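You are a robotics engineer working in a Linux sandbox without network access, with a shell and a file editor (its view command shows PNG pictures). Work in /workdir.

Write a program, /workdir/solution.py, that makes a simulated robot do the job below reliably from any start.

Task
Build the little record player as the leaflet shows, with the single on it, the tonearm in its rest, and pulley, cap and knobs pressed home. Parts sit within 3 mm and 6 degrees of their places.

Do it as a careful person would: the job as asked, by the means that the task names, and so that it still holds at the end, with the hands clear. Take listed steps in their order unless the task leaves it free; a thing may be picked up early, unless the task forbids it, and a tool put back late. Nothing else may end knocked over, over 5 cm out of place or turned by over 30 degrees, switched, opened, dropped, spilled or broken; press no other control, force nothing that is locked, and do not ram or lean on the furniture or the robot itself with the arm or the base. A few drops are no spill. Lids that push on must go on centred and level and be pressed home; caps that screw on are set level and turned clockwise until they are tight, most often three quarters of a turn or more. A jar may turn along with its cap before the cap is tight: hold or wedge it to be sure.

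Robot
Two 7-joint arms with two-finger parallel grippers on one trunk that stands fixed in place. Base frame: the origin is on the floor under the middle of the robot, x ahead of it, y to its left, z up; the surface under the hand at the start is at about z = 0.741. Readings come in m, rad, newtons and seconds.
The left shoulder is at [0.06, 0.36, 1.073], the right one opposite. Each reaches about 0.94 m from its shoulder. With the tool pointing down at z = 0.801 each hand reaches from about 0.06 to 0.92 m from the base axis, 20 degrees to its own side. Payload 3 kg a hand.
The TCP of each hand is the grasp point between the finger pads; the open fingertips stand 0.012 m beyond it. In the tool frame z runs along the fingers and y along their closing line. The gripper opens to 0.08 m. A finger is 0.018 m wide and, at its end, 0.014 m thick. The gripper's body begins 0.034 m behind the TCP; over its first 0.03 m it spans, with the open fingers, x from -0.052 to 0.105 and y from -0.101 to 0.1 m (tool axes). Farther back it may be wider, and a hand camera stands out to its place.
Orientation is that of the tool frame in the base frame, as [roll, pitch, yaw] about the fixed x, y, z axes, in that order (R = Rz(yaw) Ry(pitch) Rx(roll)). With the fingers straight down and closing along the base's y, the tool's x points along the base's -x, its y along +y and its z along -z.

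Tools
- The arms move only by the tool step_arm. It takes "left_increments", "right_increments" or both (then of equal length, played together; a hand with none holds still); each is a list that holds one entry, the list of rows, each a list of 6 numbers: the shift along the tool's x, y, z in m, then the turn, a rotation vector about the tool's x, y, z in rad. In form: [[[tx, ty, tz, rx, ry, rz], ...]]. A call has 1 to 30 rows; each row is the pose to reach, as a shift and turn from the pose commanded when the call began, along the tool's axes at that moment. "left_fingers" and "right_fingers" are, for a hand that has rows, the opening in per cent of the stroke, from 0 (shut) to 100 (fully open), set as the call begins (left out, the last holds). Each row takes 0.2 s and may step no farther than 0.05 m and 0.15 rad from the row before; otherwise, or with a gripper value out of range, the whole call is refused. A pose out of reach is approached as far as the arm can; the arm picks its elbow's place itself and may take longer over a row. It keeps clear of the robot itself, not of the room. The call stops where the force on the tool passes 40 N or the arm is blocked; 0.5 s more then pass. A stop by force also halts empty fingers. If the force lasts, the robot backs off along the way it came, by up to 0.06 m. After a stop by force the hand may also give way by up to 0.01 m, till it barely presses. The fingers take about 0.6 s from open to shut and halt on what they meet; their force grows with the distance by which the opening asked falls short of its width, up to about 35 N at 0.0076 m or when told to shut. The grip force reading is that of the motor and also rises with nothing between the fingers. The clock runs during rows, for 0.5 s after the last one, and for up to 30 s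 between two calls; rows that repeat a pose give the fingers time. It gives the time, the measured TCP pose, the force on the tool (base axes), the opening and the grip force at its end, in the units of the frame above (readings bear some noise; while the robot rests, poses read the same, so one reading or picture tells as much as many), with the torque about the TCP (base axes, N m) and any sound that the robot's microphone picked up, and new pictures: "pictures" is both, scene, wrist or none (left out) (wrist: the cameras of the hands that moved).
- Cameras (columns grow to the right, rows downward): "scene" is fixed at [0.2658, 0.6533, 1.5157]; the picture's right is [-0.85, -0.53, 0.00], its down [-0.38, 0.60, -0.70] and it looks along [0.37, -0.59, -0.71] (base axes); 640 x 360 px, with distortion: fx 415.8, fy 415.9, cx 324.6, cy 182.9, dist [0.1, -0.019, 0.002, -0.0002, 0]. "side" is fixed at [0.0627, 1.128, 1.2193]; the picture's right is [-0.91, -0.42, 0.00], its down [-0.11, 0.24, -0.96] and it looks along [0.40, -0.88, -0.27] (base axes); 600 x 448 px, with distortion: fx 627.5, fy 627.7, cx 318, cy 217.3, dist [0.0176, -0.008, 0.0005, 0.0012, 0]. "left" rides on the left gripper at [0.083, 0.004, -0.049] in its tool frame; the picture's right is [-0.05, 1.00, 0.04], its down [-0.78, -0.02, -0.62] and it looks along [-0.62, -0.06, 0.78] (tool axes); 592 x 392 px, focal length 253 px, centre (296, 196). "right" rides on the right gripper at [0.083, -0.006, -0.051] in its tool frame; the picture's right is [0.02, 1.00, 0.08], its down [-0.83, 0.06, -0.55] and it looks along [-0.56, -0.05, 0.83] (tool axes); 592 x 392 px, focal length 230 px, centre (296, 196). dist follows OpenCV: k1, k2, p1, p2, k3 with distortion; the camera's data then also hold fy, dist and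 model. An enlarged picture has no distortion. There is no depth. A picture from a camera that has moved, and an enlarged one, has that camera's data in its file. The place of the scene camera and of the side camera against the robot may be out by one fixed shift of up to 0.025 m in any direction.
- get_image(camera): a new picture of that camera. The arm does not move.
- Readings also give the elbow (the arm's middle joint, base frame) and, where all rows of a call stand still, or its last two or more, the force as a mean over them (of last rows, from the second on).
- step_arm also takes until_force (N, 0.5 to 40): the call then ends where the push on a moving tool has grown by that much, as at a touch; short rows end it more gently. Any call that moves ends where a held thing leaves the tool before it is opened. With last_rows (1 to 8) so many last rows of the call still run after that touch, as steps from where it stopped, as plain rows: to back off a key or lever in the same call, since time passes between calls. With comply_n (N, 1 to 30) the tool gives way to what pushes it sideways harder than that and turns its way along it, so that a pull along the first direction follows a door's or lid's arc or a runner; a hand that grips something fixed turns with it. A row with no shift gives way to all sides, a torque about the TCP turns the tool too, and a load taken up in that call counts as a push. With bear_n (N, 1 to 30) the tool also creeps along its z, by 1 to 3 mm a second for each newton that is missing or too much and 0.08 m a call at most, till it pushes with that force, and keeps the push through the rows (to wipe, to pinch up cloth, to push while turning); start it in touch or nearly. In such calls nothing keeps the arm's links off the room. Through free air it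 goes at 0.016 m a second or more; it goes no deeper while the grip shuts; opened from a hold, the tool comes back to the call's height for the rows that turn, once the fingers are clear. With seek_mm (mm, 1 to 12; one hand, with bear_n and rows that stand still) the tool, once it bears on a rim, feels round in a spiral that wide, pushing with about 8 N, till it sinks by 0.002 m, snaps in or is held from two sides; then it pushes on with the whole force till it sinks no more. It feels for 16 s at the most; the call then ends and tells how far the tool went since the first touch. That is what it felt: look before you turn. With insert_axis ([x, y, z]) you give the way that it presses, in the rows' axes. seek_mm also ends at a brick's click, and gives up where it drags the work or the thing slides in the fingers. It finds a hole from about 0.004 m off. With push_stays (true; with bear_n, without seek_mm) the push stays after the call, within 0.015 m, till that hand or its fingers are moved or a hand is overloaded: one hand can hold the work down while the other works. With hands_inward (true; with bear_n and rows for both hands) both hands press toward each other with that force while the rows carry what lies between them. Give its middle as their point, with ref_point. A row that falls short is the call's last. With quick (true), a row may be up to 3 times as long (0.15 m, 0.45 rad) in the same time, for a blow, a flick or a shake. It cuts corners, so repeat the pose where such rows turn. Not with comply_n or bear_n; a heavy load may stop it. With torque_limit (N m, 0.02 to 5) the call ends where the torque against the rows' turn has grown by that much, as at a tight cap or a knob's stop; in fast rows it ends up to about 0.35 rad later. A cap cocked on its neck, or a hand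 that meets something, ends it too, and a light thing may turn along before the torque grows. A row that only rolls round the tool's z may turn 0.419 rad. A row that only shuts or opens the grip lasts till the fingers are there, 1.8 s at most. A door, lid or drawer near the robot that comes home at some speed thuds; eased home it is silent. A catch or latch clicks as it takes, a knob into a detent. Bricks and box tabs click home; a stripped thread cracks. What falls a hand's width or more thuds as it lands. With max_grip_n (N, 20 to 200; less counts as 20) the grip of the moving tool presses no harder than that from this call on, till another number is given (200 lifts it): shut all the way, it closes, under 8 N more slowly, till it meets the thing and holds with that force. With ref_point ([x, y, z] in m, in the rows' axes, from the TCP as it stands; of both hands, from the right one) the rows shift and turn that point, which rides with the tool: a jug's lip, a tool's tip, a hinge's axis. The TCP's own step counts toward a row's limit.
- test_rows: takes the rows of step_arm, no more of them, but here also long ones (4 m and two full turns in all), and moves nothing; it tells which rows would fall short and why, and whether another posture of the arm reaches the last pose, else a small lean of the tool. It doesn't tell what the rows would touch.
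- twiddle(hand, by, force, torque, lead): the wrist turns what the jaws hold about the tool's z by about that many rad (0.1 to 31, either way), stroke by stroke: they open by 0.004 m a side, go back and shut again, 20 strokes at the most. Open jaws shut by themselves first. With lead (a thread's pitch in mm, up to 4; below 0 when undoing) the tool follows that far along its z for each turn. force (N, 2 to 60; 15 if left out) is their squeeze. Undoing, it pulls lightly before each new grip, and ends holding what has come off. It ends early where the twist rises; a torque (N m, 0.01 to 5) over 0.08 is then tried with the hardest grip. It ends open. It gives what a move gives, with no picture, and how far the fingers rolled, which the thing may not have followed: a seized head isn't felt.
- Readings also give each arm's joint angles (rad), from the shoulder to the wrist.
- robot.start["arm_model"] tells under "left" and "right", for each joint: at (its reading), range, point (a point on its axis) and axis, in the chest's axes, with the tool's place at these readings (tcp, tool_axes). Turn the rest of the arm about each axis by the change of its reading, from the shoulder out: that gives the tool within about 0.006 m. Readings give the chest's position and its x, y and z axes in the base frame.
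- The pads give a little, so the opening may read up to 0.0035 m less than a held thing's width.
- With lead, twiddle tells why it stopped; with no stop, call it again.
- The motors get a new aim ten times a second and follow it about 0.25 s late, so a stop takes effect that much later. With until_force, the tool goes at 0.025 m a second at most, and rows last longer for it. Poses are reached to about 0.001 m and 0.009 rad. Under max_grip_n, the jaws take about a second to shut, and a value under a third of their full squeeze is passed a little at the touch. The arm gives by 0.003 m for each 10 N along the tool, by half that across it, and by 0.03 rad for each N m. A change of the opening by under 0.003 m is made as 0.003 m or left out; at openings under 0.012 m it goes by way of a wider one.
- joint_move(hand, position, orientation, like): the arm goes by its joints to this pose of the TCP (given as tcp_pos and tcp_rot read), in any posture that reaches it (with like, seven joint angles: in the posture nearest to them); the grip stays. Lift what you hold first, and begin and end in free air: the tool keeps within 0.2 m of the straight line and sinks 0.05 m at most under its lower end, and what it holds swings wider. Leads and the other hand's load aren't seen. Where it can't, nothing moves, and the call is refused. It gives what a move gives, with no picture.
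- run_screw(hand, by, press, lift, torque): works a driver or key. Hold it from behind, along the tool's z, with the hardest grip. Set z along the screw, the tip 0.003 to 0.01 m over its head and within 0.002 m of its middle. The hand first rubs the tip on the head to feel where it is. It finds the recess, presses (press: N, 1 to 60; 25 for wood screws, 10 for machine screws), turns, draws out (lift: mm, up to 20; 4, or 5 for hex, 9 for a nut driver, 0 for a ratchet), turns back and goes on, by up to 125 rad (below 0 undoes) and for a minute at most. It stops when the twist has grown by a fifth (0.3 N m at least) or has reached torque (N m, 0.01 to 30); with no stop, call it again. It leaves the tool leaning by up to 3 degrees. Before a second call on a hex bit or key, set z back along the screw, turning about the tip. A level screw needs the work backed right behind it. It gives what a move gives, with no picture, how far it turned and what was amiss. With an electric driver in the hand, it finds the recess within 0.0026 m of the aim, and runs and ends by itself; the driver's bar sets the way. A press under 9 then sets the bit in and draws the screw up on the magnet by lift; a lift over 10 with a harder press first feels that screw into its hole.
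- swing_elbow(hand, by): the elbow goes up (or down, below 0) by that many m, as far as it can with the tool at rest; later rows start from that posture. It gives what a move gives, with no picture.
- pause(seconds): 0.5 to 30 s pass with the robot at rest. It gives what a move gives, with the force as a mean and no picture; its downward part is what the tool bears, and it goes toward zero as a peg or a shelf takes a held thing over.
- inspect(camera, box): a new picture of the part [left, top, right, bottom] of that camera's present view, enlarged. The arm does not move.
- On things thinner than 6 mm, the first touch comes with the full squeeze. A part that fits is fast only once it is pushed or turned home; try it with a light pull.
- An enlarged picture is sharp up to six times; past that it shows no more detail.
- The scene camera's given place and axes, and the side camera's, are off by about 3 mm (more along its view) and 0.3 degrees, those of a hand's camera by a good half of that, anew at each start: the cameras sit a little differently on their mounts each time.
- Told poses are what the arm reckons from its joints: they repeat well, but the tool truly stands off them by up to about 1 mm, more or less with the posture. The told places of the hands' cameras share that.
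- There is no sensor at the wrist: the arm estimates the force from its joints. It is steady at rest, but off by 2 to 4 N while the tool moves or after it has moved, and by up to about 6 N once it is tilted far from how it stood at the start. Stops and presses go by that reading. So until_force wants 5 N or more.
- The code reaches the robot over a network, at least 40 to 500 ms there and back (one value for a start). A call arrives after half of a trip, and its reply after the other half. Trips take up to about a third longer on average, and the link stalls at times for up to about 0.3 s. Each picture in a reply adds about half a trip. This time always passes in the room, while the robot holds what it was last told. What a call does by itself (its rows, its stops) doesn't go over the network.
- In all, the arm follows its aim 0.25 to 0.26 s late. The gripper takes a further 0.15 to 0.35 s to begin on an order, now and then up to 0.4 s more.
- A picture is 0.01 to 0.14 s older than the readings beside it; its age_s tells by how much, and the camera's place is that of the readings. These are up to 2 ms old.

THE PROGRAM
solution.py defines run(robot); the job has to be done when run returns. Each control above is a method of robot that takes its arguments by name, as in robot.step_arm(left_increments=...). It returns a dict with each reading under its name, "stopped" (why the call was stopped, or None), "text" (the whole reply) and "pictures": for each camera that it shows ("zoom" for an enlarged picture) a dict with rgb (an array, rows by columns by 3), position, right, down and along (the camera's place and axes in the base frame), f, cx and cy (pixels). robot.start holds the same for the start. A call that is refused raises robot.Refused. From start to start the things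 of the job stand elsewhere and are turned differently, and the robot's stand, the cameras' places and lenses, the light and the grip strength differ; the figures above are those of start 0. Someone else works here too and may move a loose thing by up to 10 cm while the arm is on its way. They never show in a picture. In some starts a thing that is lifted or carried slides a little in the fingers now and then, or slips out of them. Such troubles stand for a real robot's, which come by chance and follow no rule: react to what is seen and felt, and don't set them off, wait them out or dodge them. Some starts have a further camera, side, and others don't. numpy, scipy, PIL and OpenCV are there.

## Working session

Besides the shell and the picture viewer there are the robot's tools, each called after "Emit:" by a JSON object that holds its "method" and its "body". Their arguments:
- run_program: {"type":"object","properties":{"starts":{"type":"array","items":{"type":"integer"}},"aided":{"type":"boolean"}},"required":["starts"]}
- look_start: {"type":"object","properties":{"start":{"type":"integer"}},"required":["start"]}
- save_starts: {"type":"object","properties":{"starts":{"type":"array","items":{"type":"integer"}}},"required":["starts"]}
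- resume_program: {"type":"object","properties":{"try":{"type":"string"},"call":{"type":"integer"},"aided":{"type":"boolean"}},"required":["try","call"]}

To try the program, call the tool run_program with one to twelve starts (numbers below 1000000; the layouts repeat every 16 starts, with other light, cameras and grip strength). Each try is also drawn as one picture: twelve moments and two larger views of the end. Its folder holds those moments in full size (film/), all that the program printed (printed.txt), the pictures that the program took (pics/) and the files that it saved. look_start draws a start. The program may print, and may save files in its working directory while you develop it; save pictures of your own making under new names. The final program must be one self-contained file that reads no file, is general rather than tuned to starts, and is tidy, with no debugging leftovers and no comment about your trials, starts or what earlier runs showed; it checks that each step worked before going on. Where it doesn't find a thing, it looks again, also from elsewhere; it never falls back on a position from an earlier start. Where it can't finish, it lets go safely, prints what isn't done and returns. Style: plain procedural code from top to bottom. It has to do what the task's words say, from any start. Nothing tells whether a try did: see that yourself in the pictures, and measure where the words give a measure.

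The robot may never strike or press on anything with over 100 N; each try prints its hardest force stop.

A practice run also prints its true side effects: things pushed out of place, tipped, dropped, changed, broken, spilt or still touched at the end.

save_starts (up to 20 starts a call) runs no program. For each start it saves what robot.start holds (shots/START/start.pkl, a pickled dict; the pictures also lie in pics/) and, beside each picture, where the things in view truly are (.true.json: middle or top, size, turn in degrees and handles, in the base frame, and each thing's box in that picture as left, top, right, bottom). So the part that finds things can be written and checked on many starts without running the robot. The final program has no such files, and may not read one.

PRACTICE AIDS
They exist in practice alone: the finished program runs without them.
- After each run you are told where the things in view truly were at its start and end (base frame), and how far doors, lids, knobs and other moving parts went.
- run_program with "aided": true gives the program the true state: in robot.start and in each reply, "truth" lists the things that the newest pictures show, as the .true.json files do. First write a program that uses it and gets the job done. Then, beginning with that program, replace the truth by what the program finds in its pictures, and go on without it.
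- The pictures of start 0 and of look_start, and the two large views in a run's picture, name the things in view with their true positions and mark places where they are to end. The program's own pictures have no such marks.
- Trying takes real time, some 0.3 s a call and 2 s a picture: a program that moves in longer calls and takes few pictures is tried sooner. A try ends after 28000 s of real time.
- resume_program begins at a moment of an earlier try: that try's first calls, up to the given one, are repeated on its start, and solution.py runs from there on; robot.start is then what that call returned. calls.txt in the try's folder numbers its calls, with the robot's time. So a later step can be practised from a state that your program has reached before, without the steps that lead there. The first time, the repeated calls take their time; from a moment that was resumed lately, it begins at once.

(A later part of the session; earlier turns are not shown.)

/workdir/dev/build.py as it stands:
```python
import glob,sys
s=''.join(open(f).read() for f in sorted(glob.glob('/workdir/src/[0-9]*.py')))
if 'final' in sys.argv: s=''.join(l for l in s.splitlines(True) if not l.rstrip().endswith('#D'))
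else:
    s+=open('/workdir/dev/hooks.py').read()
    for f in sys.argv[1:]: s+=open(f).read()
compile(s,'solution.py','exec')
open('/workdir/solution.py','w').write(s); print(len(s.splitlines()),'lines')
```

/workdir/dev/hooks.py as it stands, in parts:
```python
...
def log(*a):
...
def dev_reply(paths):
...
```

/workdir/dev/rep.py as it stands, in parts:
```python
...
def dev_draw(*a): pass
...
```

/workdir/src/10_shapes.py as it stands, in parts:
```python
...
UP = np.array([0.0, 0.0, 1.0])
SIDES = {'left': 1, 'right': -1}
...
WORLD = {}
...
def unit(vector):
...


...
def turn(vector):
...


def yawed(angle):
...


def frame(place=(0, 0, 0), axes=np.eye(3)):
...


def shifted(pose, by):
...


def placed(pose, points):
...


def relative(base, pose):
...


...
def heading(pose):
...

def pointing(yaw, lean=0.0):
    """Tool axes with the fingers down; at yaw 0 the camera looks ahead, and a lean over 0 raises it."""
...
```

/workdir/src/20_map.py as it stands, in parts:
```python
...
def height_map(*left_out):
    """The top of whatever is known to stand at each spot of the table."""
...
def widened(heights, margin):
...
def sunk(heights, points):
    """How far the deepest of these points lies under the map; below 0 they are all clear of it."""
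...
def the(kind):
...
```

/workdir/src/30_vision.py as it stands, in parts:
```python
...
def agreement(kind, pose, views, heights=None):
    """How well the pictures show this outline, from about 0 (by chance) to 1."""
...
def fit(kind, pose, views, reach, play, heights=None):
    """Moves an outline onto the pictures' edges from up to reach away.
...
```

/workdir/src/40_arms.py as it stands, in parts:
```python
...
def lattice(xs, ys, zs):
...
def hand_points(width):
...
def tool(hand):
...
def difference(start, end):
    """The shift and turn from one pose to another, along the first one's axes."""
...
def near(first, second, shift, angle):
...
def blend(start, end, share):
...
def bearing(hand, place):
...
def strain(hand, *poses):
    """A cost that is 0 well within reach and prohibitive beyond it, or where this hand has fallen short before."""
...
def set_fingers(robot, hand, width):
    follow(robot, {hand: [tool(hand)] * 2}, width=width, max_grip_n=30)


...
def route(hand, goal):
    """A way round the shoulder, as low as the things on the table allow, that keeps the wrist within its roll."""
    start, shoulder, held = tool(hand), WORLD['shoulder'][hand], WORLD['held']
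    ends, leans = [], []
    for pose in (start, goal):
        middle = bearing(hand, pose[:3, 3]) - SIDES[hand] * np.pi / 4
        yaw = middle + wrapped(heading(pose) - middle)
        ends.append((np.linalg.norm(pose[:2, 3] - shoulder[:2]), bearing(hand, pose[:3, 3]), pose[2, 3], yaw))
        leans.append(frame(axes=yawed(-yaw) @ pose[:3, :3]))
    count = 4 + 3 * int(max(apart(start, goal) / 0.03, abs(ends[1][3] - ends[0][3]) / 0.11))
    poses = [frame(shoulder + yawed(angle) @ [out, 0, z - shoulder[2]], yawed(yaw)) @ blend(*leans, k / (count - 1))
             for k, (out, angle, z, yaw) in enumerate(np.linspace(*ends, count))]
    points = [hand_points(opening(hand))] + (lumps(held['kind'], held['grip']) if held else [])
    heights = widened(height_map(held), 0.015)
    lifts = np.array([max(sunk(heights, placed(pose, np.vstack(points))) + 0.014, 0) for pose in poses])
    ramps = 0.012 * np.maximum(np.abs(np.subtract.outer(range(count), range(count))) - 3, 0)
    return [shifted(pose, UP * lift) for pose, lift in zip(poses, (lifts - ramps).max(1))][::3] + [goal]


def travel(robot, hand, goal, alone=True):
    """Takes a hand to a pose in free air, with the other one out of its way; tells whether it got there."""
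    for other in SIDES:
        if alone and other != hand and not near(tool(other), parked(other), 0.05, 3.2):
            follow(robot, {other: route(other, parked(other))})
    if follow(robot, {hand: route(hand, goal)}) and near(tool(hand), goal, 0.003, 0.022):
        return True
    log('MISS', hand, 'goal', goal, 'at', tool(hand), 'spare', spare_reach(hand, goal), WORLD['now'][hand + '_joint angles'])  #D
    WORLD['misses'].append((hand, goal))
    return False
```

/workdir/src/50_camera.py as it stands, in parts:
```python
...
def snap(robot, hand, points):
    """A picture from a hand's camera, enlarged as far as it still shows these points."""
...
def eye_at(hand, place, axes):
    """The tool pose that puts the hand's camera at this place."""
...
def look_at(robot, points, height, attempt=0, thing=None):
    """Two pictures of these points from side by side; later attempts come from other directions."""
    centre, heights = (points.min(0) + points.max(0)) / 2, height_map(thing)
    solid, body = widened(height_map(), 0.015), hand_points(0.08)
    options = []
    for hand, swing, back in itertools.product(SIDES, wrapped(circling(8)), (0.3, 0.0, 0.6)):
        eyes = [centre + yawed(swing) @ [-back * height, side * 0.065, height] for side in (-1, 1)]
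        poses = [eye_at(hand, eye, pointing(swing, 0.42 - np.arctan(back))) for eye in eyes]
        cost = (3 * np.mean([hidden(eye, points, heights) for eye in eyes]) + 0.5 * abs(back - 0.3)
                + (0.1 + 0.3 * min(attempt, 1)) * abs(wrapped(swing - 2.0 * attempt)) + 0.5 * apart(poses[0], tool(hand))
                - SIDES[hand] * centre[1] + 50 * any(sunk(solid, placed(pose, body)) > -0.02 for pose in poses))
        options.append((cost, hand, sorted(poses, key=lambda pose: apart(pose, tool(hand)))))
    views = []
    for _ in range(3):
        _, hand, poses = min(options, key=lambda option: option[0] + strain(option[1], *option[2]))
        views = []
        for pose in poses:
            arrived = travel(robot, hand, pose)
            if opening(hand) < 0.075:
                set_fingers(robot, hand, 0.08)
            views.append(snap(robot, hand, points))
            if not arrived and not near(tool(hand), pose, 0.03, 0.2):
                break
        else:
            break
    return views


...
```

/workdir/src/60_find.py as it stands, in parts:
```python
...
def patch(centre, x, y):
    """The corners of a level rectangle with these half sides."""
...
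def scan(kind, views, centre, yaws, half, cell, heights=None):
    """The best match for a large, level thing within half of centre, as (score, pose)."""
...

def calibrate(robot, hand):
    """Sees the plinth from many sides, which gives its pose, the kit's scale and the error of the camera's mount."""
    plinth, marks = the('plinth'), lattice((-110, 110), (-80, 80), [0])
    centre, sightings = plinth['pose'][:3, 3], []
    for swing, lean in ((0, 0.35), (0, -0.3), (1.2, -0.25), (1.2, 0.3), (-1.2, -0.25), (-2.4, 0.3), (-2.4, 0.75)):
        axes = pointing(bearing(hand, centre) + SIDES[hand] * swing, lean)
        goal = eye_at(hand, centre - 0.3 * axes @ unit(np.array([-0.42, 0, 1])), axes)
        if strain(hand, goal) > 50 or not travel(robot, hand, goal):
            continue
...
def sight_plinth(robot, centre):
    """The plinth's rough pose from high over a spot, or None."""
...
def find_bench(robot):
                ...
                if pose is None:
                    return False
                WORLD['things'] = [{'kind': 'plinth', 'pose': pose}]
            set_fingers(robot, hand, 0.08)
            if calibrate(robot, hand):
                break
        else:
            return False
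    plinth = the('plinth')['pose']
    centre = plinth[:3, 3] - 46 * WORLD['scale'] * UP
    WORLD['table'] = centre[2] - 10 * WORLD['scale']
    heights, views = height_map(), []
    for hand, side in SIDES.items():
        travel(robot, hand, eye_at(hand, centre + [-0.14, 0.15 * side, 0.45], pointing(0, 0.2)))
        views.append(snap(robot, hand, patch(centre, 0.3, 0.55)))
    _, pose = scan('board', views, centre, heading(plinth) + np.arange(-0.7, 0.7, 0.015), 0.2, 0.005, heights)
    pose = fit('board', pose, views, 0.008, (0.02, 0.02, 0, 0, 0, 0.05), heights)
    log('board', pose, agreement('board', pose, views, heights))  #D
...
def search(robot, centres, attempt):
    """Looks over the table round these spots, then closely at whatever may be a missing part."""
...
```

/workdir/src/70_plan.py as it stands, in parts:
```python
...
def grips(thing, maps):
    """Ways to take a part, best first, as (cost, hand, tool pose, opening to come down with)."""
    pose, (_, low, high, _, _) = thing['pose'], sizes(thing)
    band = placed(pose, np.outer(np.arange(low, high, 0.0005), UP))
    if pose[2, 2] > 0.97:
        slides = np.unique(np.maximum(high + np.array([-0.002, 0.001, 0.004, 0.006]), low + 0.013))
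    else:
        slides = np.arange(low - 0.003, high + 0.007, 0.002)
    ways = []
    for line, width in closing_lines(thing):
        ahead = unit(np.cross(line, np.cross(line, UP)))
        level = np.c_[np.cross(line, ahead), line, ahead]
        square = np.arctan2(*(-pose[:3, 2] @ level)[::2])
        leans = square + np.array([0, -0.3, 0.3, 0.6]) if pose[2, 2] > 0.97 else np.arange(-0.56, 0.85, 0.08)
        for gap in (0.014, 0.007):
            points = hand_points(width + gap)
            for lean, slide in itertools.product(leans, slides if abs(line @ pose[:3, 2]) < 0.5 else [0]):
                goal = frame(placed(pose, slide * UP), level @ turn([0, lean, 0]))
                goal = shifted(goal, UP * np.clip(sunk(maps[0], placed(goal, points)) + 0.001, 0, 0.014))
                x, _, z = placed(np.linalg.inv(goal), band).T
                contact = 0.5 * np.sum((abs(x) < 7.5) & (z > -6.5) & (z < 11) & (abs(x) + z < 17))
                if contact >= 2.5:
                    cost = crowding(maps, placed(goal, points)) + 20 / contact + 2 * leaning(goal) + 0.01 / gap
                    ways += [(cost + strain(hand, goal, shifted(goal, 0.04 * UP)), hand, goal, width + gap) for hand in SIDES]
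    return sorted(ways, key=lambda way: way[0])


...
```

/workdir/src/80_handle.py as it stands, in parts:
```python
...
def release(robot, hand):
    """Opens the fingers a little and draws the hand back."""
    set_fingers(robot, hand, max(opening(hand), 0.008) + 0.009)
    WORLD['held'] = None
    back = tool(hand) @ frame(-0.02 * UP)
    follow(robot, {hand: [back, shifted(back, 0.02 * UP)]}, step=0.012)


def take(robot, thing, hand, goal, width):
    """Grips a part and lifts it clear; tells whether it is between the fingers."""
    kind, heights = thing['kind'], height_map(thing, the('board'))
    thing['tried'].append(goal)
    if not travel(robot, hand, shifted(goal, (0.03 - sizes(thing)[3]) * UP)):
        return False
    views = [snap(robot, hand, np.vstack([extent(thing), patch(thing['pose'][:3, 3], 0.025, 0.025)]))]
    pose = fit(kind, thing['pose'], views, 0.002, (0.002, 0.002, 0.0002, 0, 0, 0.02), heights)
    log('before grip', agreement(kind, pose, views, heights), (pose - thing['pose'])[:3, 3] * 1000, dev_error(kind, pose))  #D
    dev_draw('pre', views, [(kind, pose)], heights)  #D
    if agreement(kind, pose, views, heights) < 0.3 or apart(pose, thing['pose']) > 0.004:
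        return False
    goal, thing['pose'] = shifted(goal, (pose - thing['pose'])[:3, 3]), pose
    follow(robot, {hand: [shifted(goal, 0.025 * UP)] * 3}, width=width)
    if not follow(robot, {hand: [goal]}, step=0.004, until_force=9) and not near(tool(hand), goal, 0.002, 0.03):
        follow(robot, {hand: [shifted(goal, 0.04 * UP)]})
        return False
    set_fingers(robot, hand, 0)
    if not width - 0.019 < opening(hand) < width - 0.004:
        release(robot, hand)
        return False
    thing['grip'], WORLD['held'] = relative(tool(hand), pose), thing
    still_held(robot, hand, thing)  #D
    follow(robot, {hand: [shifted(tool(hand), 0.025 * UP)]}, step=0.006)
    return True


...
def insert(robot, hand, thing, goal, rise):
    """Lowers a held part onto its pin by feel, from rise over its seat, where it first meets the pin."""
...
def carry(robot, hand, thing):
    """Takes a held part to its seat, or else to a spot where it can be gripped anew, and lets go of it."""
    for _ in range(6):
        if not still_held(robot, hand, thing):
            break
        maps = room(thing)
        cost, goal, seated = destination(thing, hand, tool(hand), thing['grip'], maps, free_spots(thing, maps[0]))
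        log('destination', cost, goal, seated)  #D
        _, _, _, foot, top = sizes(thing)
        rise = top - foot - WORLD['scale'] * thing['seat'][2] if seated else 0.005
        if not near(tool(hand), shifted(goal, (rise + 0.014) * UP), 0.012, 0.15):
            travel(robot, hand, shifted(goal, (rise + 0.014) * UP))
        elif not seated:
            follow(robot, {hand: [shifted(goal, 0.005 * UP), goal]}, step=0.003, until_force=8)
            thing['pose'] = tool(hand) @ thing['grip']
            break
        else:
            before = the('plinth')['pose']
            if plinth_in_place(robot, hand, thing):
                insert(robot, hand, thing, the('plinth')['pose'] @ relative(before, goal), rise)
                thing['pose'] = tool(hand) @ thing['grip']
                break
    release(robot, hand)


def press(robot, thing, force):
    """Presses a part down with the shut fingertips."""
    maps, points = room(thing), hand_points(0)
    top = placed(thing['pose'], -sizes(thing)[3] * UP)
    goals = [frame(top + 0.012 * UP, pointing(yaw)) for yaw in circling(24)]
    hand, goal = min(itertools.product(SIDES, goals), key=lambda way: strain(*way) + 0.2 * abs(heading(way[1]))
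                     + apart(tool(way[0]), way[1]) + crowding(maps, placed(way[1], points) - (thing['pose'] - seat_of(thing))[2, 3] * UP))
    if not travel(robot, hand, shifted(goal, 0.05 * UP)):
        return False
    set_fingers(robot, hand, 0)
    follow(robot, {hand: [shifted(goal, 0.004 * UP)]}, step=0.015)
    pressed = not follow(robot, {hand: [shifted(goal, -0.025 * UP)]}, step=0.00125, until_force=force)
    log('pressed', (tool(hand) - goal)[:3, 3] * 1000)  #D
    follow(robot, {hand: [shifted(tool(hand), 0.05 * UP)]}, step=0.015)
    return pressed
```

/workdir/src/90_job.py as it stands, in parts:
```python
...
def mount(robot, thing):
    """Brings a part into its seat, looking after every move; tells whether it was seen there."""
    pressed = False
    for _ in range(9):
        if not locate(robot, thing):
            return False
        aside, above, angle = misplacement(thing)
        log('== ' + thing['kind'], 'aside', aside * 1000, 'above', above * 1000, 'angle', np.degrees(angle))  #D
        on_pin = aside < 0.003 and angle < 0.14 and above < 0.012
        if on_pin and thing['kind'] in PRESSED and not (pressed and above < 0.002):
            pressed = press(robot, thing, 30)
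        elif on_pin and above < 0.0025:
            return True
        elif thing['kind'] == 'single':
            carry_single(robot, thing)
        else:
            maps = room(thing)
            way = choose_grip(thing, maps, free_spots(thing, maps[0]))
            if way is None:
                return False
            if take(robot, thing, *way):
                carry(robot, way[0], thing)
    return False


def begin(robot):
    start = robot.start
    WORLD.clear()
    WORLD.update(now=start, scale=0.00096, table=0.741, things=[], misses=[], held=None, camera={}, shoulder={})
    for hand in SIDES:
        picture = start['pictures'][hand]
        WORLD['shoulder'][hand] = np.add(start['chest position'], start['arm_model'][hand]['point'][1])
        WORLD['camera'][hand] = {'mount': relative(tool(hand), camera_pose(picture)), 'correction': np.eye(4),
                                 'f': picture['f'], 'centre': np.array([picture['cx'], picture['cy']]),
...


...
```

```bash
cd /workdir; cat > dev/x_err.py <<'E'

def run(robot):
    begin(robot); h='left'; cmd=tool(h); out=[]
    def go(goal,n,tag,**kw):
        nonlocal cmd
        rows=[difference(cmd,blend(cmd,goal,min((k+1)/n,1))).tolist() for k in range(n+kw.pop('hold',0))]
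        WORLD['now']=robot.step_arm(left_increments=[rows],**kw); cmd=goal
        e=(tool(h)-cmd)[:3,3]*1000
        out.append('%4.1f %4.1f %4.1f|'%tuple(e))
    def flush(t): print(t,''.join(out)); out.clear()
    go(shifted(cmd,[0,-0.1,-0.15]),8,''); flush('first')
    for k in range(4): go(cmd,2,'')
    flush('still')
    for k in range(8): go(shifted(cmd,[0.0003,0,0]),1,'')
    flush('x.3')
    for k in range(8): go(shifted(cmd,[0,0.0007*(-1)**k,0]),1,'')
    flush('y+-.7')
    for k in range(8): go(shifted(cmd,[0,0,-0.001]),1,'')
    flush('z1')
    for k in range(8): go(shifted(cmd,[0,0,-0.005]),5,'')
    flush('z5')
    for k in range(8): go(shifted(cmd,[0,0,0.005*(-1)**k]),5,'',until_force=8)
    flush('z+-5 uf')
    for k in range(8): go(shifted(cmd,[0.02*(-1)**k,0,0]),2,'')
    flush('x+-20')
    for k in range(8): go(shifted(cmd,[0.02*(-1)**k,0,0]),2,'',hold=5)
    flush('x+-20 hold')
E
python dev/build.py dev/x_err.py
```

```text
1422 lines
```

Emit:
{"method": "run_program", "body": {"starts": [0], "aided": true}}

```text
start 0: the program ran to its end; ended at 78 s after 61 calls; force stops 0; side effects: none; picture: runs/010_start0/film.png
truly, at the start (base frame, m): record player plinth middle [0.624, -0.043, 0.797], turned -90.0 degrees; idler wheel middle [0.466, 0.268, 0.755], turned 49.0 degrees; white bearing ring middle [0.456, 0.204, 0.754], turned -23.0 degrees; spoked platter middle [0.644, 0.223, 0.758], turned 167.0 degrees; yellow single adaptor middle [0.47, 0.152, 0.757], turned -76.0 degrees; vinyl single middle [0.642, -0.3, 0.785], turned -104.0 degrees; arm pillar middle [0.441, -0.213, 0.765], turned -116.0 degrees; red arm rest middle [0.417, -0.446, 0.76], turned -120.0 degrees; tonearm middle [0.471, -0.009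, 0.773], turned -180.0 degrees; brass counterweight middle [0.484, 0.308, 0.757], turned -11.0 degrees; motor pulley middle [0.588, -0.38, 0.757], turned 40.0 degrees; steel pivot cap middle [0.589, -0.223, 0.758], turned -4.0 degrees; cream knob middle [0.423, -0.276, 0.749], turned 144.0 degrees; cream knob middle [0.453, -0.373, 0.758], turned -7.0 degrees; record player leaflet middle [0.907, 0.164, 0.878], turned -98.0 degrees; record player project board middle [0.589, -0.029, 0.765], turned -90.0 degrees
truly, at the end (base frame, m): record player plinth middle [0.624, -0.043, 0.797], turned -90.0 degrees; idler wheel middle [0.466, 0.268, 0.755], turned 49.0 degrees; white bearing ring middle [0.456, 0.204, 0.754], turned -23.0 degrees; spoked platter middle [0.644, 0.223, 0.758], turned 167.0 degrees; yellow single adaptor middle [0.47, 0.152, 0.757], turned -76.0 degrees; vinyl single middle [0.642, -0.3, 0.785], turned -104.0 degrees; arm pillar middle [0.441, -0.213, 0.765], turned -116.0 degrees; red arm rest middle [0.417, -0.446, 0.76], turned -120.0 degrees; tonearm middle [0.471, -0.009, 0.773], turned -180.0 degrees; brass counterweight middle [0.484, 0.308, 0.757], turned -11.0 degrees; motor pulley middle [0.588, -0.38, 0.757], turned 40.0 degrees; steel pivot cap middle [0.589, -0.223, 0.758], turned -4.0 degrees; cream knob middle [0.423, -0.276, 0.749], turned 144.0 degrees; cream knob middle [0.453, -0.373, 0.758], turned -7.0 degrees; record player project board middle [0.589, -0.029, 0.765], turned -90.0 degrees; record player leaflet middle [0.907, 0.164, 0.878], turned -98.0 degrees
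first  0.6  0.2 -0.3|
still  0.4  0.2 -0.2| 0.4  0.2 -0.2| 0.4  0.2 -0.2| 0.4  0.2 -0.2|
x.3  0.1  0.2 -0.2|-0.2  0.2 -0.2| 0.1  0.8 -0.3|-0.2  0.8 -0.3| 0.0 -0.2 -0.3|-0.2 -0.1 -0.4| 0.3  0.5 -0.3|-0.1  0.5 -0.3|
y+-.7 -0.1 -0.2 -0.3|-0.1  0.5 -0.3|-0.1 -0.2 -0.3| 0.0  0.5 -0.2|-0.1 -0.2 -0.3|-0.1  0.5 -0.3|-0.1 -0.2 -0.3|-0.1  0.5 -0.3|
z1  0.0  0.4 -0.2| 0.0  0.4 -0.3|-0.2  0.6 -0.1| 0.0  0.4 -0.5|-0.1  0.3 -0.4| 0.1  0.5 -0.5| 0.2  0.5 -0.5| 0.1  0.6 -0.6|
z5  0.1  0.5 -0.3| 0.1  0.4 -0.7| 0.4  0.3 -0.6| 0.7  0.3 -0.3| 0.4  0.1  0.0| 0.6  0.1  0.1| 0.2  0.5  0.0| 0.3  0.4 -0.2|
z+-5 uf  0.3  0.1 -0.2| 0.3  0.1 -0.4| 0.6  0.2  0.0| 0.3  0.3 -0.1| 0.6  0.1 -0.1| 0.6  0.1  0.2| 0.5  0.0 -0.4| 0.6  0.3 -0.4|
x+-20 -0.5  0.3 -0.1|-0.2 -0.3 -0.2|-0.4  0.6 -0.1| 0.3  0.3 -0.7|-0.2  0.5 -0.2| 0.0  0.1 -0.7|-0.3  1.0 -0.2| 0.0 -0.2 -0.4|
x+-20 hold -0.1  0.1 -0.6| 0.1  0.3 -0.4|-0.4  0.6  0.0|-0.4  0.8 -0.4|-0.3  0.7 -0.1|-0.2  0.7 -0.7|-0.3  0.3 -0.1|-0.2  0.2  0.2|
```

```bash
cd /workdir; cat > dev/ed.py <<'E'
import re,glob
def F(n): return glob.glob(f'/workdir/src/{n}*.py')[0]
def rep(n,a,b,cnt=1):
    s=open(F(n)).read(); assert s.count(a)>=1 and (cnt==0 or s.count(a)==cnt),(n,a,s.count(a)); open(F(n),'w').write(s.replace(a,b))
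def fn(name,new):
    """replace a top-level function by new text (may be empty or several functions)"""
    for f in sorted(glob.glob('/workdir/src/[0-9]*.py')):
        s=open(f).read(); m=re.search(r'^def %s\(.*?(?=\n\n\n|\Z)'%name,s,re.S|re.M)
        if m:
            new=new.strip('\n'); tail=s[m.end():] or '\n'
            s=s[:m.start()]+new+tail if new else s[:m.start()].rstrip('\n')+tail
            open(f,'w').write(s); return
    raise KeyError(name)
E
cat > /tmp/e1.py <<'E'
import sys; sys.path.insert(0,'/workdir/dev')
from ed import *
rep('70',"x, _, z = placed(np.linalg.inv(goal), band).T","x, _, z = 1000 * placed(np.linalg.inv(goal), band).T")
fn('follow','''
def aim(hand):
    """The pose that a hand was last told to take; its joints stick a little short of it."""
    return WORLD['aim'][hand]


def follow(robot, paths, step=0.04, width=None, **options):
    """Takes hands along paths of equally many poses; tells whether they got to the end unhindered."""
    rows = {hand: [aim(hand)] for hand in paths}
    for poses in zip(*paths.values()):
        changes = np.array([difference(row[-1], pose) for row, pose in zip(rows.values(), poses)])
        count = 1 + int((np.linalg.norm(changes.reshape(-1, 2, 3), axis=2) / [step, 0.125]).max())
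        for row, pose in zip(rows.values(), poses):
            row += [blend(row[-1], pose, (k + 1) / count) for k in range(count)]
    for first in range(1, min(map(len, rows.values())), 28):
        part = {hand: row[first:first + 28] for hand, row in rows.items()}
        for hand, poses in part.items():
            options[f'{hand}_increments'] = [[difference(aim(hand), pose).round(6).tolist() for pose in poses]]
            if width is not None:
                options[f'{hand}_fingers'] = float(min(width / 0.0008, 100))
        WORLD['now'] = robot.step_arm(**options)
        dev_reply(part)  #D
        free = not WORLD['now']['stopped'] and all(near(tool(hand), part[hand][-1], 0.008, 0.022) for hand in paths)
        for hand, poses in part.items():
            WORLD['aim'][hand] = blend(poses[-1], tool(hand), 0.15 if free else 1)
        if not free:
            return False
    return True
''')
rep('40',"follow(robot, {hand: [tool(hand)] * 2}","follow(robot, {hand: [aim(hand)] * 2}")
rep('40',"start, shoulder, held = tool(hand),","start, shoulder, held = aim(hand),")
rep('40',"and near(tool(hand), goal, 0.003, 0.022)","and near(tool(hand), goal, 0.005, 0.022)")
rep('90',"camera={}, shoulder={})","camera={}, shoulder={})\n    WORLD['aim'] = {hand: tool(hand) for hand in SIDES}")
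rep('80',"back = tool(hand) @","back = aim(hand) @")
rep('80',"shifted(tool(hand), 0.025 * UP)","shifted(aim(hand), 0.025 * UP)")
rep('80',"shifted(tool(hand), 0.05 * UP)","shifted(aim(hand), 0.05 * UP)")
rep('85',"tool(hand)","aim(hand)",0)
fn('calibrate','''
def sightings(robot, hand):
    """Pictures of the plinth from many sides and distances, each with the pose that it shows."""
    plinth, solid, seen = the('plinth')['pose'], widened(height_map(), 0.02), []
    for swing, lean, distance in ((0, 0.35, 0.4), (0, 0.1, 0.18), (1.2, 0.3, 0.18), (1.2, -0.2, 0.34), (-1.2, -0.2, 0.34),
                                  (-1.2, -0.1, 0.19), (-2.4, 0.2, 0.18), (-2.4, 0.75, 0.34)):
        axes = pointing(bearing(hand, plinth[:3, 3]) + SIDES[hand] * swing, lean)
        goal = eye_at(hand, plinth[:3, 3] - distance * axes @ unit(np.array([-0.42, 0, 1])), axes)
        if strain(hand, goal) > 50 or sunk(solid, placed(goal, hand_points(0.08))) > -0.01:
            continue
        travel(robot, hand, goal)
        view = snap(robot, hand, placed(plinth, patch(0, 0.16, 0.125)))
        _, pose = scan('plinth', [view], plinth[:3, 3], [heading(plinth)], 0.03, 0.003)
        pose = fit('plinth', pose, [view], 0.008, (0.02, 0.02, 0.02, 0.01, 0.01, 0.05))
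        log('calib', hand, swing, lean, distance, pose, agreement('plinth', pose, [view]))  #D
        dev_draw('cal', [view], [('plinth', pose)], None)  #D
        if agreement('plinth', pose, [view]) > 0.35:
            seen.append((view, pose))
    return seen


def calibrate(seen):
    """Works out the plinth's pose, the kit's scale and the errors of the cameras' mounts from the sightings."""
    plinth, marks = the('plinth'), lattice((-100, 100), (-70, 70), [0])

    def unpacked(x):
        corrections = {hand: frame(error[:3], turn(error[3:])) for hand, error in zip(SIDES, x[5:].reshape(2, 6))}
        return plinth['pose'] @ frame(x[:3], yawed(x[3])), WORLD['scale'] * (1 + x[4]), corrections

    def errors(x):
        pose, scale, corrections = unpacked(x)
        misses = [np.cross(placed(relative(view['pose'] @ corrections[view['hand']], pose), scale * marks),
                           unit(placed(relative(view['pose'], shown), WORLD['scale'] * marks))) for view, shown in seen]
        return np.r_[np.ravel(misses) / 0.0005, x[5:] / np.tile([0.002, 0.002, 0.004, 0.004, 0.004, 0.004], 2)]

    if any(sum(view['hand'] == hand for view, _ in seen) < 4 for hand in SIDES):
        return False
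    result = least_squares(errors, np.zeros(17), x_scale=0.001, loss='soft_l1')
    log('calibrated', (result.x[5:] * 1000).round(1), 'worst', np.abs(result.fun).max(), *unpacked(result.x)[:1], unpacked(result.x)[1] * 1000)  #D
    if np.abs(result.fun).max() > 8:
        return False
    plinth['pose'], WORLD['scale'], corrections = unpacked(result.x)
    for hand in SIDES:
        WORLD['camera'][hand]['correction'] = corrections[hand]
    return True
''')
s=open(F('60')).read()
a=s.index("    for hand in SIDES:\n        for attempt in range(3):"); b=s.index("    plinth = the('plinth')['pose']\n    centre = plinth")
s=s[:a]+'''    for _ in range(3):
        pose = sight_plinth(robot, np.array([0.6, 0, WORLD['table'] + 0.055]))
        if pose is None:
            return False
        WORLD['things'] = [{'kind': 'plinth', 'pose': pose}]
        if calibrate([sighting for hand in SIDES for sighting in sightings(robot, hand)]):
            break
    else:
        return False
'''+s[b:]
open(F('60'),'w').write(s)
rep('90',"for _ in range(9):","for _ in range(6):")
E
python /tmp/e1.py && python dev/build.py
```

```text
1412 lines
```

Emit:
{"method": "run_program", "body": {"starts": [4,1,2,3,6,11], "aided": true}}

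```text
start 4: the program ran to its end; ended at 1113 s after 528 calls; force stops 0; side effects: none; picture: runs/011_start4/film.png
truly, at the start (base frame, m): record player plinth middle [0.671, 0.002, 0.803], turned -91.0 degrees; idler wheel middle [0.486, -0.018, 0.76], turned 64.0 degrees; white bearing ring middle [0.549, 0.206, 0.759], turned -160.0 degrees; spoked platter middle [0.68, 0.324, 0.763], turned 178.0 degrees; yellow single adaptor middle [0.512, 0.187, 0.762], turned -34.0 degrees; vinyl single middle [0.678, -0.28, 0.79], turned -83.0 degrees; arm pillar middle [0.559, -0.219, 0.77], turned -138.0 degrees; red arm rest middle [0.458, -0.171, 0.765], turned 129.0 degrees; tonearm middle [0.509, 0.017, 0.778], turned 179.0 degrees; brass counterweight middle [0.63, -0.174, 0.762], turned 42.0 degrees; motor pulley middle [0.569, 0.301, 0.762], turned -12.0 degrees; steel pivot cap middle [0.554, -0.308, 0.763], turned 154.0 degrees; cream knob middle [0.495, -0.16, 0.763], turned -79.0 degrees; cream knob middle [0.609, -0.385, 0.763], turned -66.0 degrees; record player project board middle [0.627, -0.005, 0.77], turned -91.0 degrees
truly, at the end (base frame, m): record player plinth middle [0.672, 0.002, 0.803], turned -91.0 degrees; idler wheel middle [0.739, -0.029, 0.812], turned 153.0 degrees; white bearing ring middle [0.672, 0.04, 0.802], turned -161.0 degrees; spoked platter middle [0.672, 0.04, 0.814], turned 178.0 degrees; yellow single adaptor middle [0.672, 0.04, 0.827], turned -35.0 degrees; vinyl single middle [0.673, 0.04, 0.822], turned -84.0 degrees; arm pillar middle [0.731, -0.098, 0.813], turned -140.0 degrees; red arm rest middle [0.646, -0.097, 0.818], turned 88.0 degrees; tonearm middle [0.679, -0.102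, 0.836], turned -91.0 degrees; brass counterweight middle [0.764, -0.099, 0.843], turned 132.0 degrees; motor pulley middle [0.741, -0.051, 0.811], turned 52.0 degrees; steel pivot cap middle [0.732, -0.099, 0.848], turned 153.0 degrees; cream knob middle [0.592, 0.118, 0.809], turned -77.0 degrees; cream knob middle [0.589, -0.046, 0.809], turned -64.0 degrees
calls 528 pics 185 real 1303 cpu 94
The record player is built.

start 1: the program ran to its end; ended at 927 s after 521 calls; force stops 0; side effects: none; picture: runs/011_start1/film.png
truly, at the start (base frame, m): record player plinth middle [0.621, 0.137, 0.803], turned -88.0 degrees; idler wheel middle [0.383, 0.359, 0.759], turned 90.0 degrees; white bearing ring middle [0.432, 0.46, 0.758], turned 5.0 degrees; spoked platter middle [0.547, 0.384, 0.761], turned -71.0 degrees; yellow single adaptor middle [0.46, 0.294, 0.76], turned 68.0 degrees; vinyl single middle [0.649, -0.159, 0.789], turned 104.0 degrees; arm pillar middle [0.463, -0.24, 0.768], turned -37.0 degrees; red arm rest middle [0.51, -0.207, 0.774], turned 22.0 degrees; tonearm middle [0.444, 0.13, 0.777], turned -174.0 degrees; brass counterweight middle [0.68, -0.26, 0.76], turned -10.0 degrees; motor pulley middle [0.383, 0.472, 0.76], turned 83.0 degrees; steel pivot cap middle [0.439, -0.145, 0.761], turned 81.0 degrees; cream knob middle [0.412, 0.055, 0.761], turned -104.0 degrees; cream knob middle [0.448, -0.096, 0.761], turned 106.0 degrees; record player project board middle [0.569, 0.121, 0.769], turned -84.0 degrees
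truly, at the end (base frame, m): record player plinth middle [0.621, 0.137, 0.803], turned -88.0 degrees; idler wheel middle [0.692, 0.109, 0.812], turned 107.0 degrees; white bearing ring middle [0.619, 0.177, 0.802], turned 7.0 degrees; spoked platter middle [0.619, 0.177, 0.814], turned -74.0 degrees; yellow single adaptor middle [0.62, 0.177, 0.828], turned 69.0 degrees; vinyl single middle [0.619, 0.177, 0.823], turned 104.0 degrees; arm pillar middle [0.689, 0.036, 0.813], turned -35.0 degrees; red arm rest middle [0.6, 0.033, 0.818], turned 92.0 degrees; tonearm middle [0.634, 0.029, 0.837], turned -88.0 degrees; brass counterweight middle [0.722, 0.037, 0.844], turned -7.0 degrees; motor pulley middle [0.696, 0.087, 0.811], turned -133.0 degrees; steel pivot cap middle [0.689, 0.036, 0.85], turned 83.0 degrees; cream knob middle [0.531, 0.252, 0.809], turned -101.0 degrees; cream knob middle [0.538, 0.083, 0.809], turned 108.0 degrees; purple band t-shirt middle [0.695, 0.732, 0.787], its own corners (two of the hem, then the upper outer ends) [[0.564, 0.719, 0.748], [0.7, 0.757, 0.745], [0.604, 0.6, 0.745], [0.61, 0.788, 0.745]], the middle of its top edge [0.825, 0.716, 0.749], 13% lying open
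calls 521 pics 184 real 1116 cpu 90
The record player is built.

start 2: the program ran to its end; ended at 979 s after 390 calls; force stops 0; side effects: none; picture: runs/011_start2/film.png
truly, at the start (base frame, m): record player plinth middle [0.684, 0.013, 0.794], turned -93.0 degrees; idler wheel middle [0.524, 0.276, 0.753], turned -35.0 degrees; white bearing ring middle [0.47, 0.184, 0.75], turned -127.0 degrees; spoked platter middle [0.672, 0.308, 0.756], turned -129.0 degrees; yellow single adaptor middle [0.503, 0.18, 0.755], turned 68.0 degrees; vinyl single middle [0.73, -0.241, 0.782], turned -51.0 degrees; arm pillar middle [0.483, -0.093, 0.753], turned -164.0 degrees; red arm rest middle [0.494, -0.132, 0.758], turned -177.0 degrees; tonearm middle [0.53, 0.025, 0.771], turned -173.0 degrees; brass counterweight middle [0.804, -0.132, 0.755], turned 80.0 degrees; motor pulley middle [0.612, 0.192, 0.755], turned 22.0 degrees; steel pivot cap middle [0.747, -0.335, 0.756], turned 128.0 degrees; cream knob middle [0.529, -0.21, 0.756], turned -38.0 degrees; cream knob middle [0.554, -0.175, 0.756], turned 46.0 degrees; record player project board middle [0.647, 0.019, 0.763], turned -83.0 degrees; record player leaflet middle [0.94, 0.119, 0.872], turned -84.0 degrees
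truly, at the end (base frame, m): record player plinth middle [0.684, 0.013, 0.794], turned -93.0 degrees; idler wheel middle [0.524, 0.276, 0.753], turned -35.0 degrees; white bearing ring middle [0.686, 0.05, 0.794], turned 67.0 degrees; spoked platter middle [0.672, 0.308, 0.756], turned -129.0 degrees; yellow single adaptor middle [0.503, 0.18, 0.755], turned 68.0 degrees; vinyl single middle [0.73, -0.241, 0.782], turned -51.0 degrees; arm pillar middle [0.483, -0.093, 0.753], turned -164.0 degrees; red arm rest middle [0.494, -0.132, 0.758], turned -177.0 degrees; tonearm middle [0.53, 0.025, 0.771], turned -173.0 degrees; brass counterweight middle [0.804, -0.132, 0.755], turned 80.0 degrees; motor pulley middle [0.66, 0.106, 0.797], turned 60.0 degrees; steel pivot cap middle [0.747, -0.335, 0.756], turned 128.0 degrees; cream knob middle [0.529, -0.21, 0.756], turned -38.0 degrees; cream knob middle [0.554, -0.175, 0.756], turned 46.0 degrees
calls 390 pics 147 real 951 cpu 160
Not done, these parts are not in their seats: pulley, idler, platter, adaptor, single, rest, pillar, tonearm, cap, weight, knob, knob

start 3: the program ran to its end; ended at 934 s after 463 calls; force stops 0; side effects: wj amp nut0 tipped; wj amp nut1 tipped; picture: runs/011_start3/film.png
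truly, at the start (base frame, m): record player plinth middle [0.641, 0.001, 0.802], turned -105.0 degrees; idler wheel middle [0.546, 0.286, 0.758], turned -37.0 degrees; white bearing ring middle [0.722, 0.35, 0.757], turned -9.0 degrees; spoked platter middle [0.716, 0.235, 0.761], turned -87.0 degrees; yellow single adaptor middle [0.536, 0.206, 0.76], turned -128.0 degrees; vinyl single middle [0.637, -0.296, 0.789], turned 102.0 degrees; arm pillar middle [0.595, -0.441, 0.754], turned 172.0 degrees; red arm rest middle [0.456, -0.102, 0.773], turned 109.0 degrees; tonearm middle [0.495, 0.026, 0.777], turned 174.0 degrees; brass counterweight middle [0.443, -0.285, 0.76], turned -72.0 degrees; motor pulley middle [0.585, 0.348, 0.76], turned -152.0 degrees; steel pivot cap middle [0.508, -0.208, 0.761], turned 178.0 degrees; cream knob middle [0.516, -0.167, 0.761], turned 145.0 degrees; cream knob middle [0.43, -0.322, 0.761], turned 136.0 degrees; record player project board middle [0.614, -0.007, 0.769], turned -96.0 degrees; duster middle [0.739, -0.577, 0.759], its own corners [[0.684, -0.55, 0.756], [0.681, -0.632, 0.744], [0.826, -0.52, 0.744], [0.782, -0.443, 0.746]], 32% lying open
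truly, at the end (base frame, m): record player plinth middle [0.64, 0.001, 0.802], turned -105.0 degrees; idler wheel middle [0.699, -0.046, 0.811], turned -38.0 degrees; white bearing ring middle [0.65, 0.039, 0.801], turned -9.0 degrees; spoked platter middle [0.65, 0.039, 0.813], turned -90.0 degrees; yellow single adaptor middle [0.65, 0.039, 0.827], turned -127.0 degrees; vinyl single middle [0.65, 0.039, 0.822], turned 102.0 degrees; arm pillar middle [0.523, -0.284, 0.764], turned -120.0 degrees; red arm rest middle [0.59, -0.091, 0.817], turned 75.0 degrees; tonearm middle [0.494, 0.026, 0.777], turned 174.0 degrees; brass counterweight middle [0.442, -0.285, 0.76], turned -72.0 degrees; motor pulley middle [0.696, -0.069, 0.811], turned 100.0 degrees; steel pivot cap middle [0.507, -0.208, 0.761], turned 178.0 degrees; cream knob middle [0.515, -0.167, 0.761], turned 145.0 degrees; cream knob middle [0.429, -0.323, 0.761], turned 136.0 degrees
calls 463 pics 163 real 1407 cpu 145
Not done, these parts are not in their seats: pillar, tonearm, cap, weight, knob, knob

start 6: the program ran to its end; ended at 1172 s after 552 calls; force stops 0; side effects: none; picture: runs/011_start6/film.png
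truly, at the start (base frame, m): record player plinth middle [0.615, -0.036, 0.797], turned -80.0 degrees; idler wheel middle [0.47, 0.26, 0.753], turned 120.0 degrees; white bearing ring middle [0.568, 0.136, 0.752], turned -25.0 degrees; spoked platter middle [0.616, 0.292, 0.756], turned 129.0 degrees; yellow single adaptor middle [0.447, 0.119, 0.754], turned 141.0 degrees; vinyl single middle [0.666, -0.34, 0.784], turned 93.0 degrees; arm pillar middle [0.683, -0.216, 0.763], turned -175.0 degrees; red arm rest middle [0.416, -0.131, 0.758], turned -176.0 degrees; tonearm middle [0.461, -0.046, 0.772], turned -175.0 degrees; brass counterweight middle [0.466, -0.335, 0.755], turned 85.0 degrees; motor pulley middle [0.485, 0.159, 0.755], turned -167.0 degrees; steel pivot cap middle [0.492, -0.452, 0.756], turned 171.0 degrees; cream knob middle [0.691, -0.428, 0.756], turned -56.0 degrees; cream knob middle [0.607, -0.418, 0.756], turned 34.0 degrees; record player project board middle [0.587, -0.056, 0.763], turned -85.0 degrees; record player leaflet middle [0.919, 0.065, 0.865], turned -84.0 degrees
truly, at the end (base frame, m): record player plinth middle [0.616, -0.036, 0.797], turned -80.0 degrees; idler wheel middle [0.691, -0.055, 0.806], turned 130.0 degrees; white bearing ring middle [0.609, 0.003, 0.796], turned -31.0 degrees; spoked platter middle [0.609, 0.003, 0.808], turned 129.0 degrees; yellow single adaptor middle [0.609, 0.003, 0.823], turned 135.0 degrees; vinyl single middle [0.608, 0.003, 0.817], turned 92.0 degrees; arm pillar middle [0.697, -0.128, 0.807], turned -166.0 degrees; red arm rest middle [0.609, -0.144, 0.813], turned -80.0 degrees; tonearm middle [0.643, -0.142, 0.832], turned -81.0 degrees; brass counterweight middle [0.73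, -0.123, 0.839], turned 91.0 degrees; motor pulley middle [0.698, -0.077, 0.806], turned 122.0 degrees; steel pivot cap middle [0.697, -0.128, 0.845], turned -180.0 degrees; cream knob middle [0.54, -0.101, 0.804], turned -34.0 degrees; cream knob middle [0.511, 0.067, 0.804], turned 27.0 degrees; purple band t-shirt middle [0.718, 0.554, 0.781], its own corners (two of the hem, then the upper outer ends) [[0.587, 0.542, 0.742], [0.723, 0.579, 0.739], [0.626, 0.422, 0.739], [0.633, 0.61, 0.739]], the middle of its top edge [0.848, 0.537, 0.743], 13% lying open; folded purple t-shirt middle [0.532, 0.844, 0.767], turned -84.0 degrees
calls 552 pics 196 real 1304 cpu 100
The record player is built.

start 11: the program ran to its end; ended at 692 s after 339 calls; force stops 0; side effects: none; picture: runs/011_start11/film.png
truly, at the start (base frame, m): record player plinth middle [0.655, -0.022, 0.791], turned -93.0 degrees; idler wheel middle [0.477, 0.074, 0.747], turned 57.0 degrees; white bearing ring middle [0.477, 0.123, 0.746], turned 20.0 degrees; spoked platter middle [0.665, 0.296, 0.75], turned 88.0 degrees; yellow single adaptor middle [0.533, 0.167, 0.748], turned -82.0 degrees; vinyl single middle [0.678, -0.304, 0.777], turned 87.0 degrees; arm pillar middle [0.482, -0.115, 0.757], turned 68.0 degrees; red arm rest middle [0.448, -0.283, 0.752], turned -158.0 degrees; tonearm middle [0.511, 0.019, 0.764], turned -13.0 degrees; brass counterweight middle [0.573, -0.238, 0.749], turned -139.0 degrees; motor pulley middle [0.495, 0.268, 0.749], turned -39.0 degrees; steel pivot cap middle [0.522, -0.309, 0.75], turned 55.0 degrees; cream knob middle [0.475, -0.176, 0.75], turned -30.0 degrees; cream knob middle [0.77, -0.219, 0.75], turned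 139.0 degrees; record player project board middle [0.629, -0.019, 0.757], turned -91.0 degrees; record player leaflet middle [0.947, 0.167, 0.866], turned -95.0 degrees
truly, at the end (base frame, m): record player plinth middle [0.655, -0.022, 0.791], turned -93.0 degrees; idler wheel middle [0.477, 0.074, 0.747], turned 57.0 degrees; white bearing ring middle [0.656, 0.018, 0.79], turned 17.0 degrees; spoked platter middle [0.665, 0.296, 0.75], turned 88.0 degrees; yellow single adaptor middle [0.533, 0.167, 0.748], turned -82.0 degrees; vinyl single middle [0.678, -0.304, 0.777], turned 87.0 degrees; arm pillar middle [0.482, -0.115, 0.757], turned 68.0 degrees; red arm rest middle [0.448, -0.283, 0.752], turned -158.0 degrees; tonearm middle [0.511, 0.019, 0.764], turned -13.0 degrees; brass counterweight middle [0.573, -0.238, 0.749], turned -139.0 degrees; motor pulley middle [0.595, -0.019, 0.793], turned -60.0 degrees; steel pivot cap middle [0.522, -0.309, 0.75], turned 55.0 degrees; cream knob middle [0.475, -0.176, 0.75], turned -30.0 degrees; cream knob middle [0.77, -0.219, 0.75], turned 139.0 degrees
calls 339 pics 134 real 742 cpu 125
Not done, these parts are not in their seats: pulley, idler, platter, adaptor, single, rest, pillar, tonearm, cap, weight, knob, knob
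```

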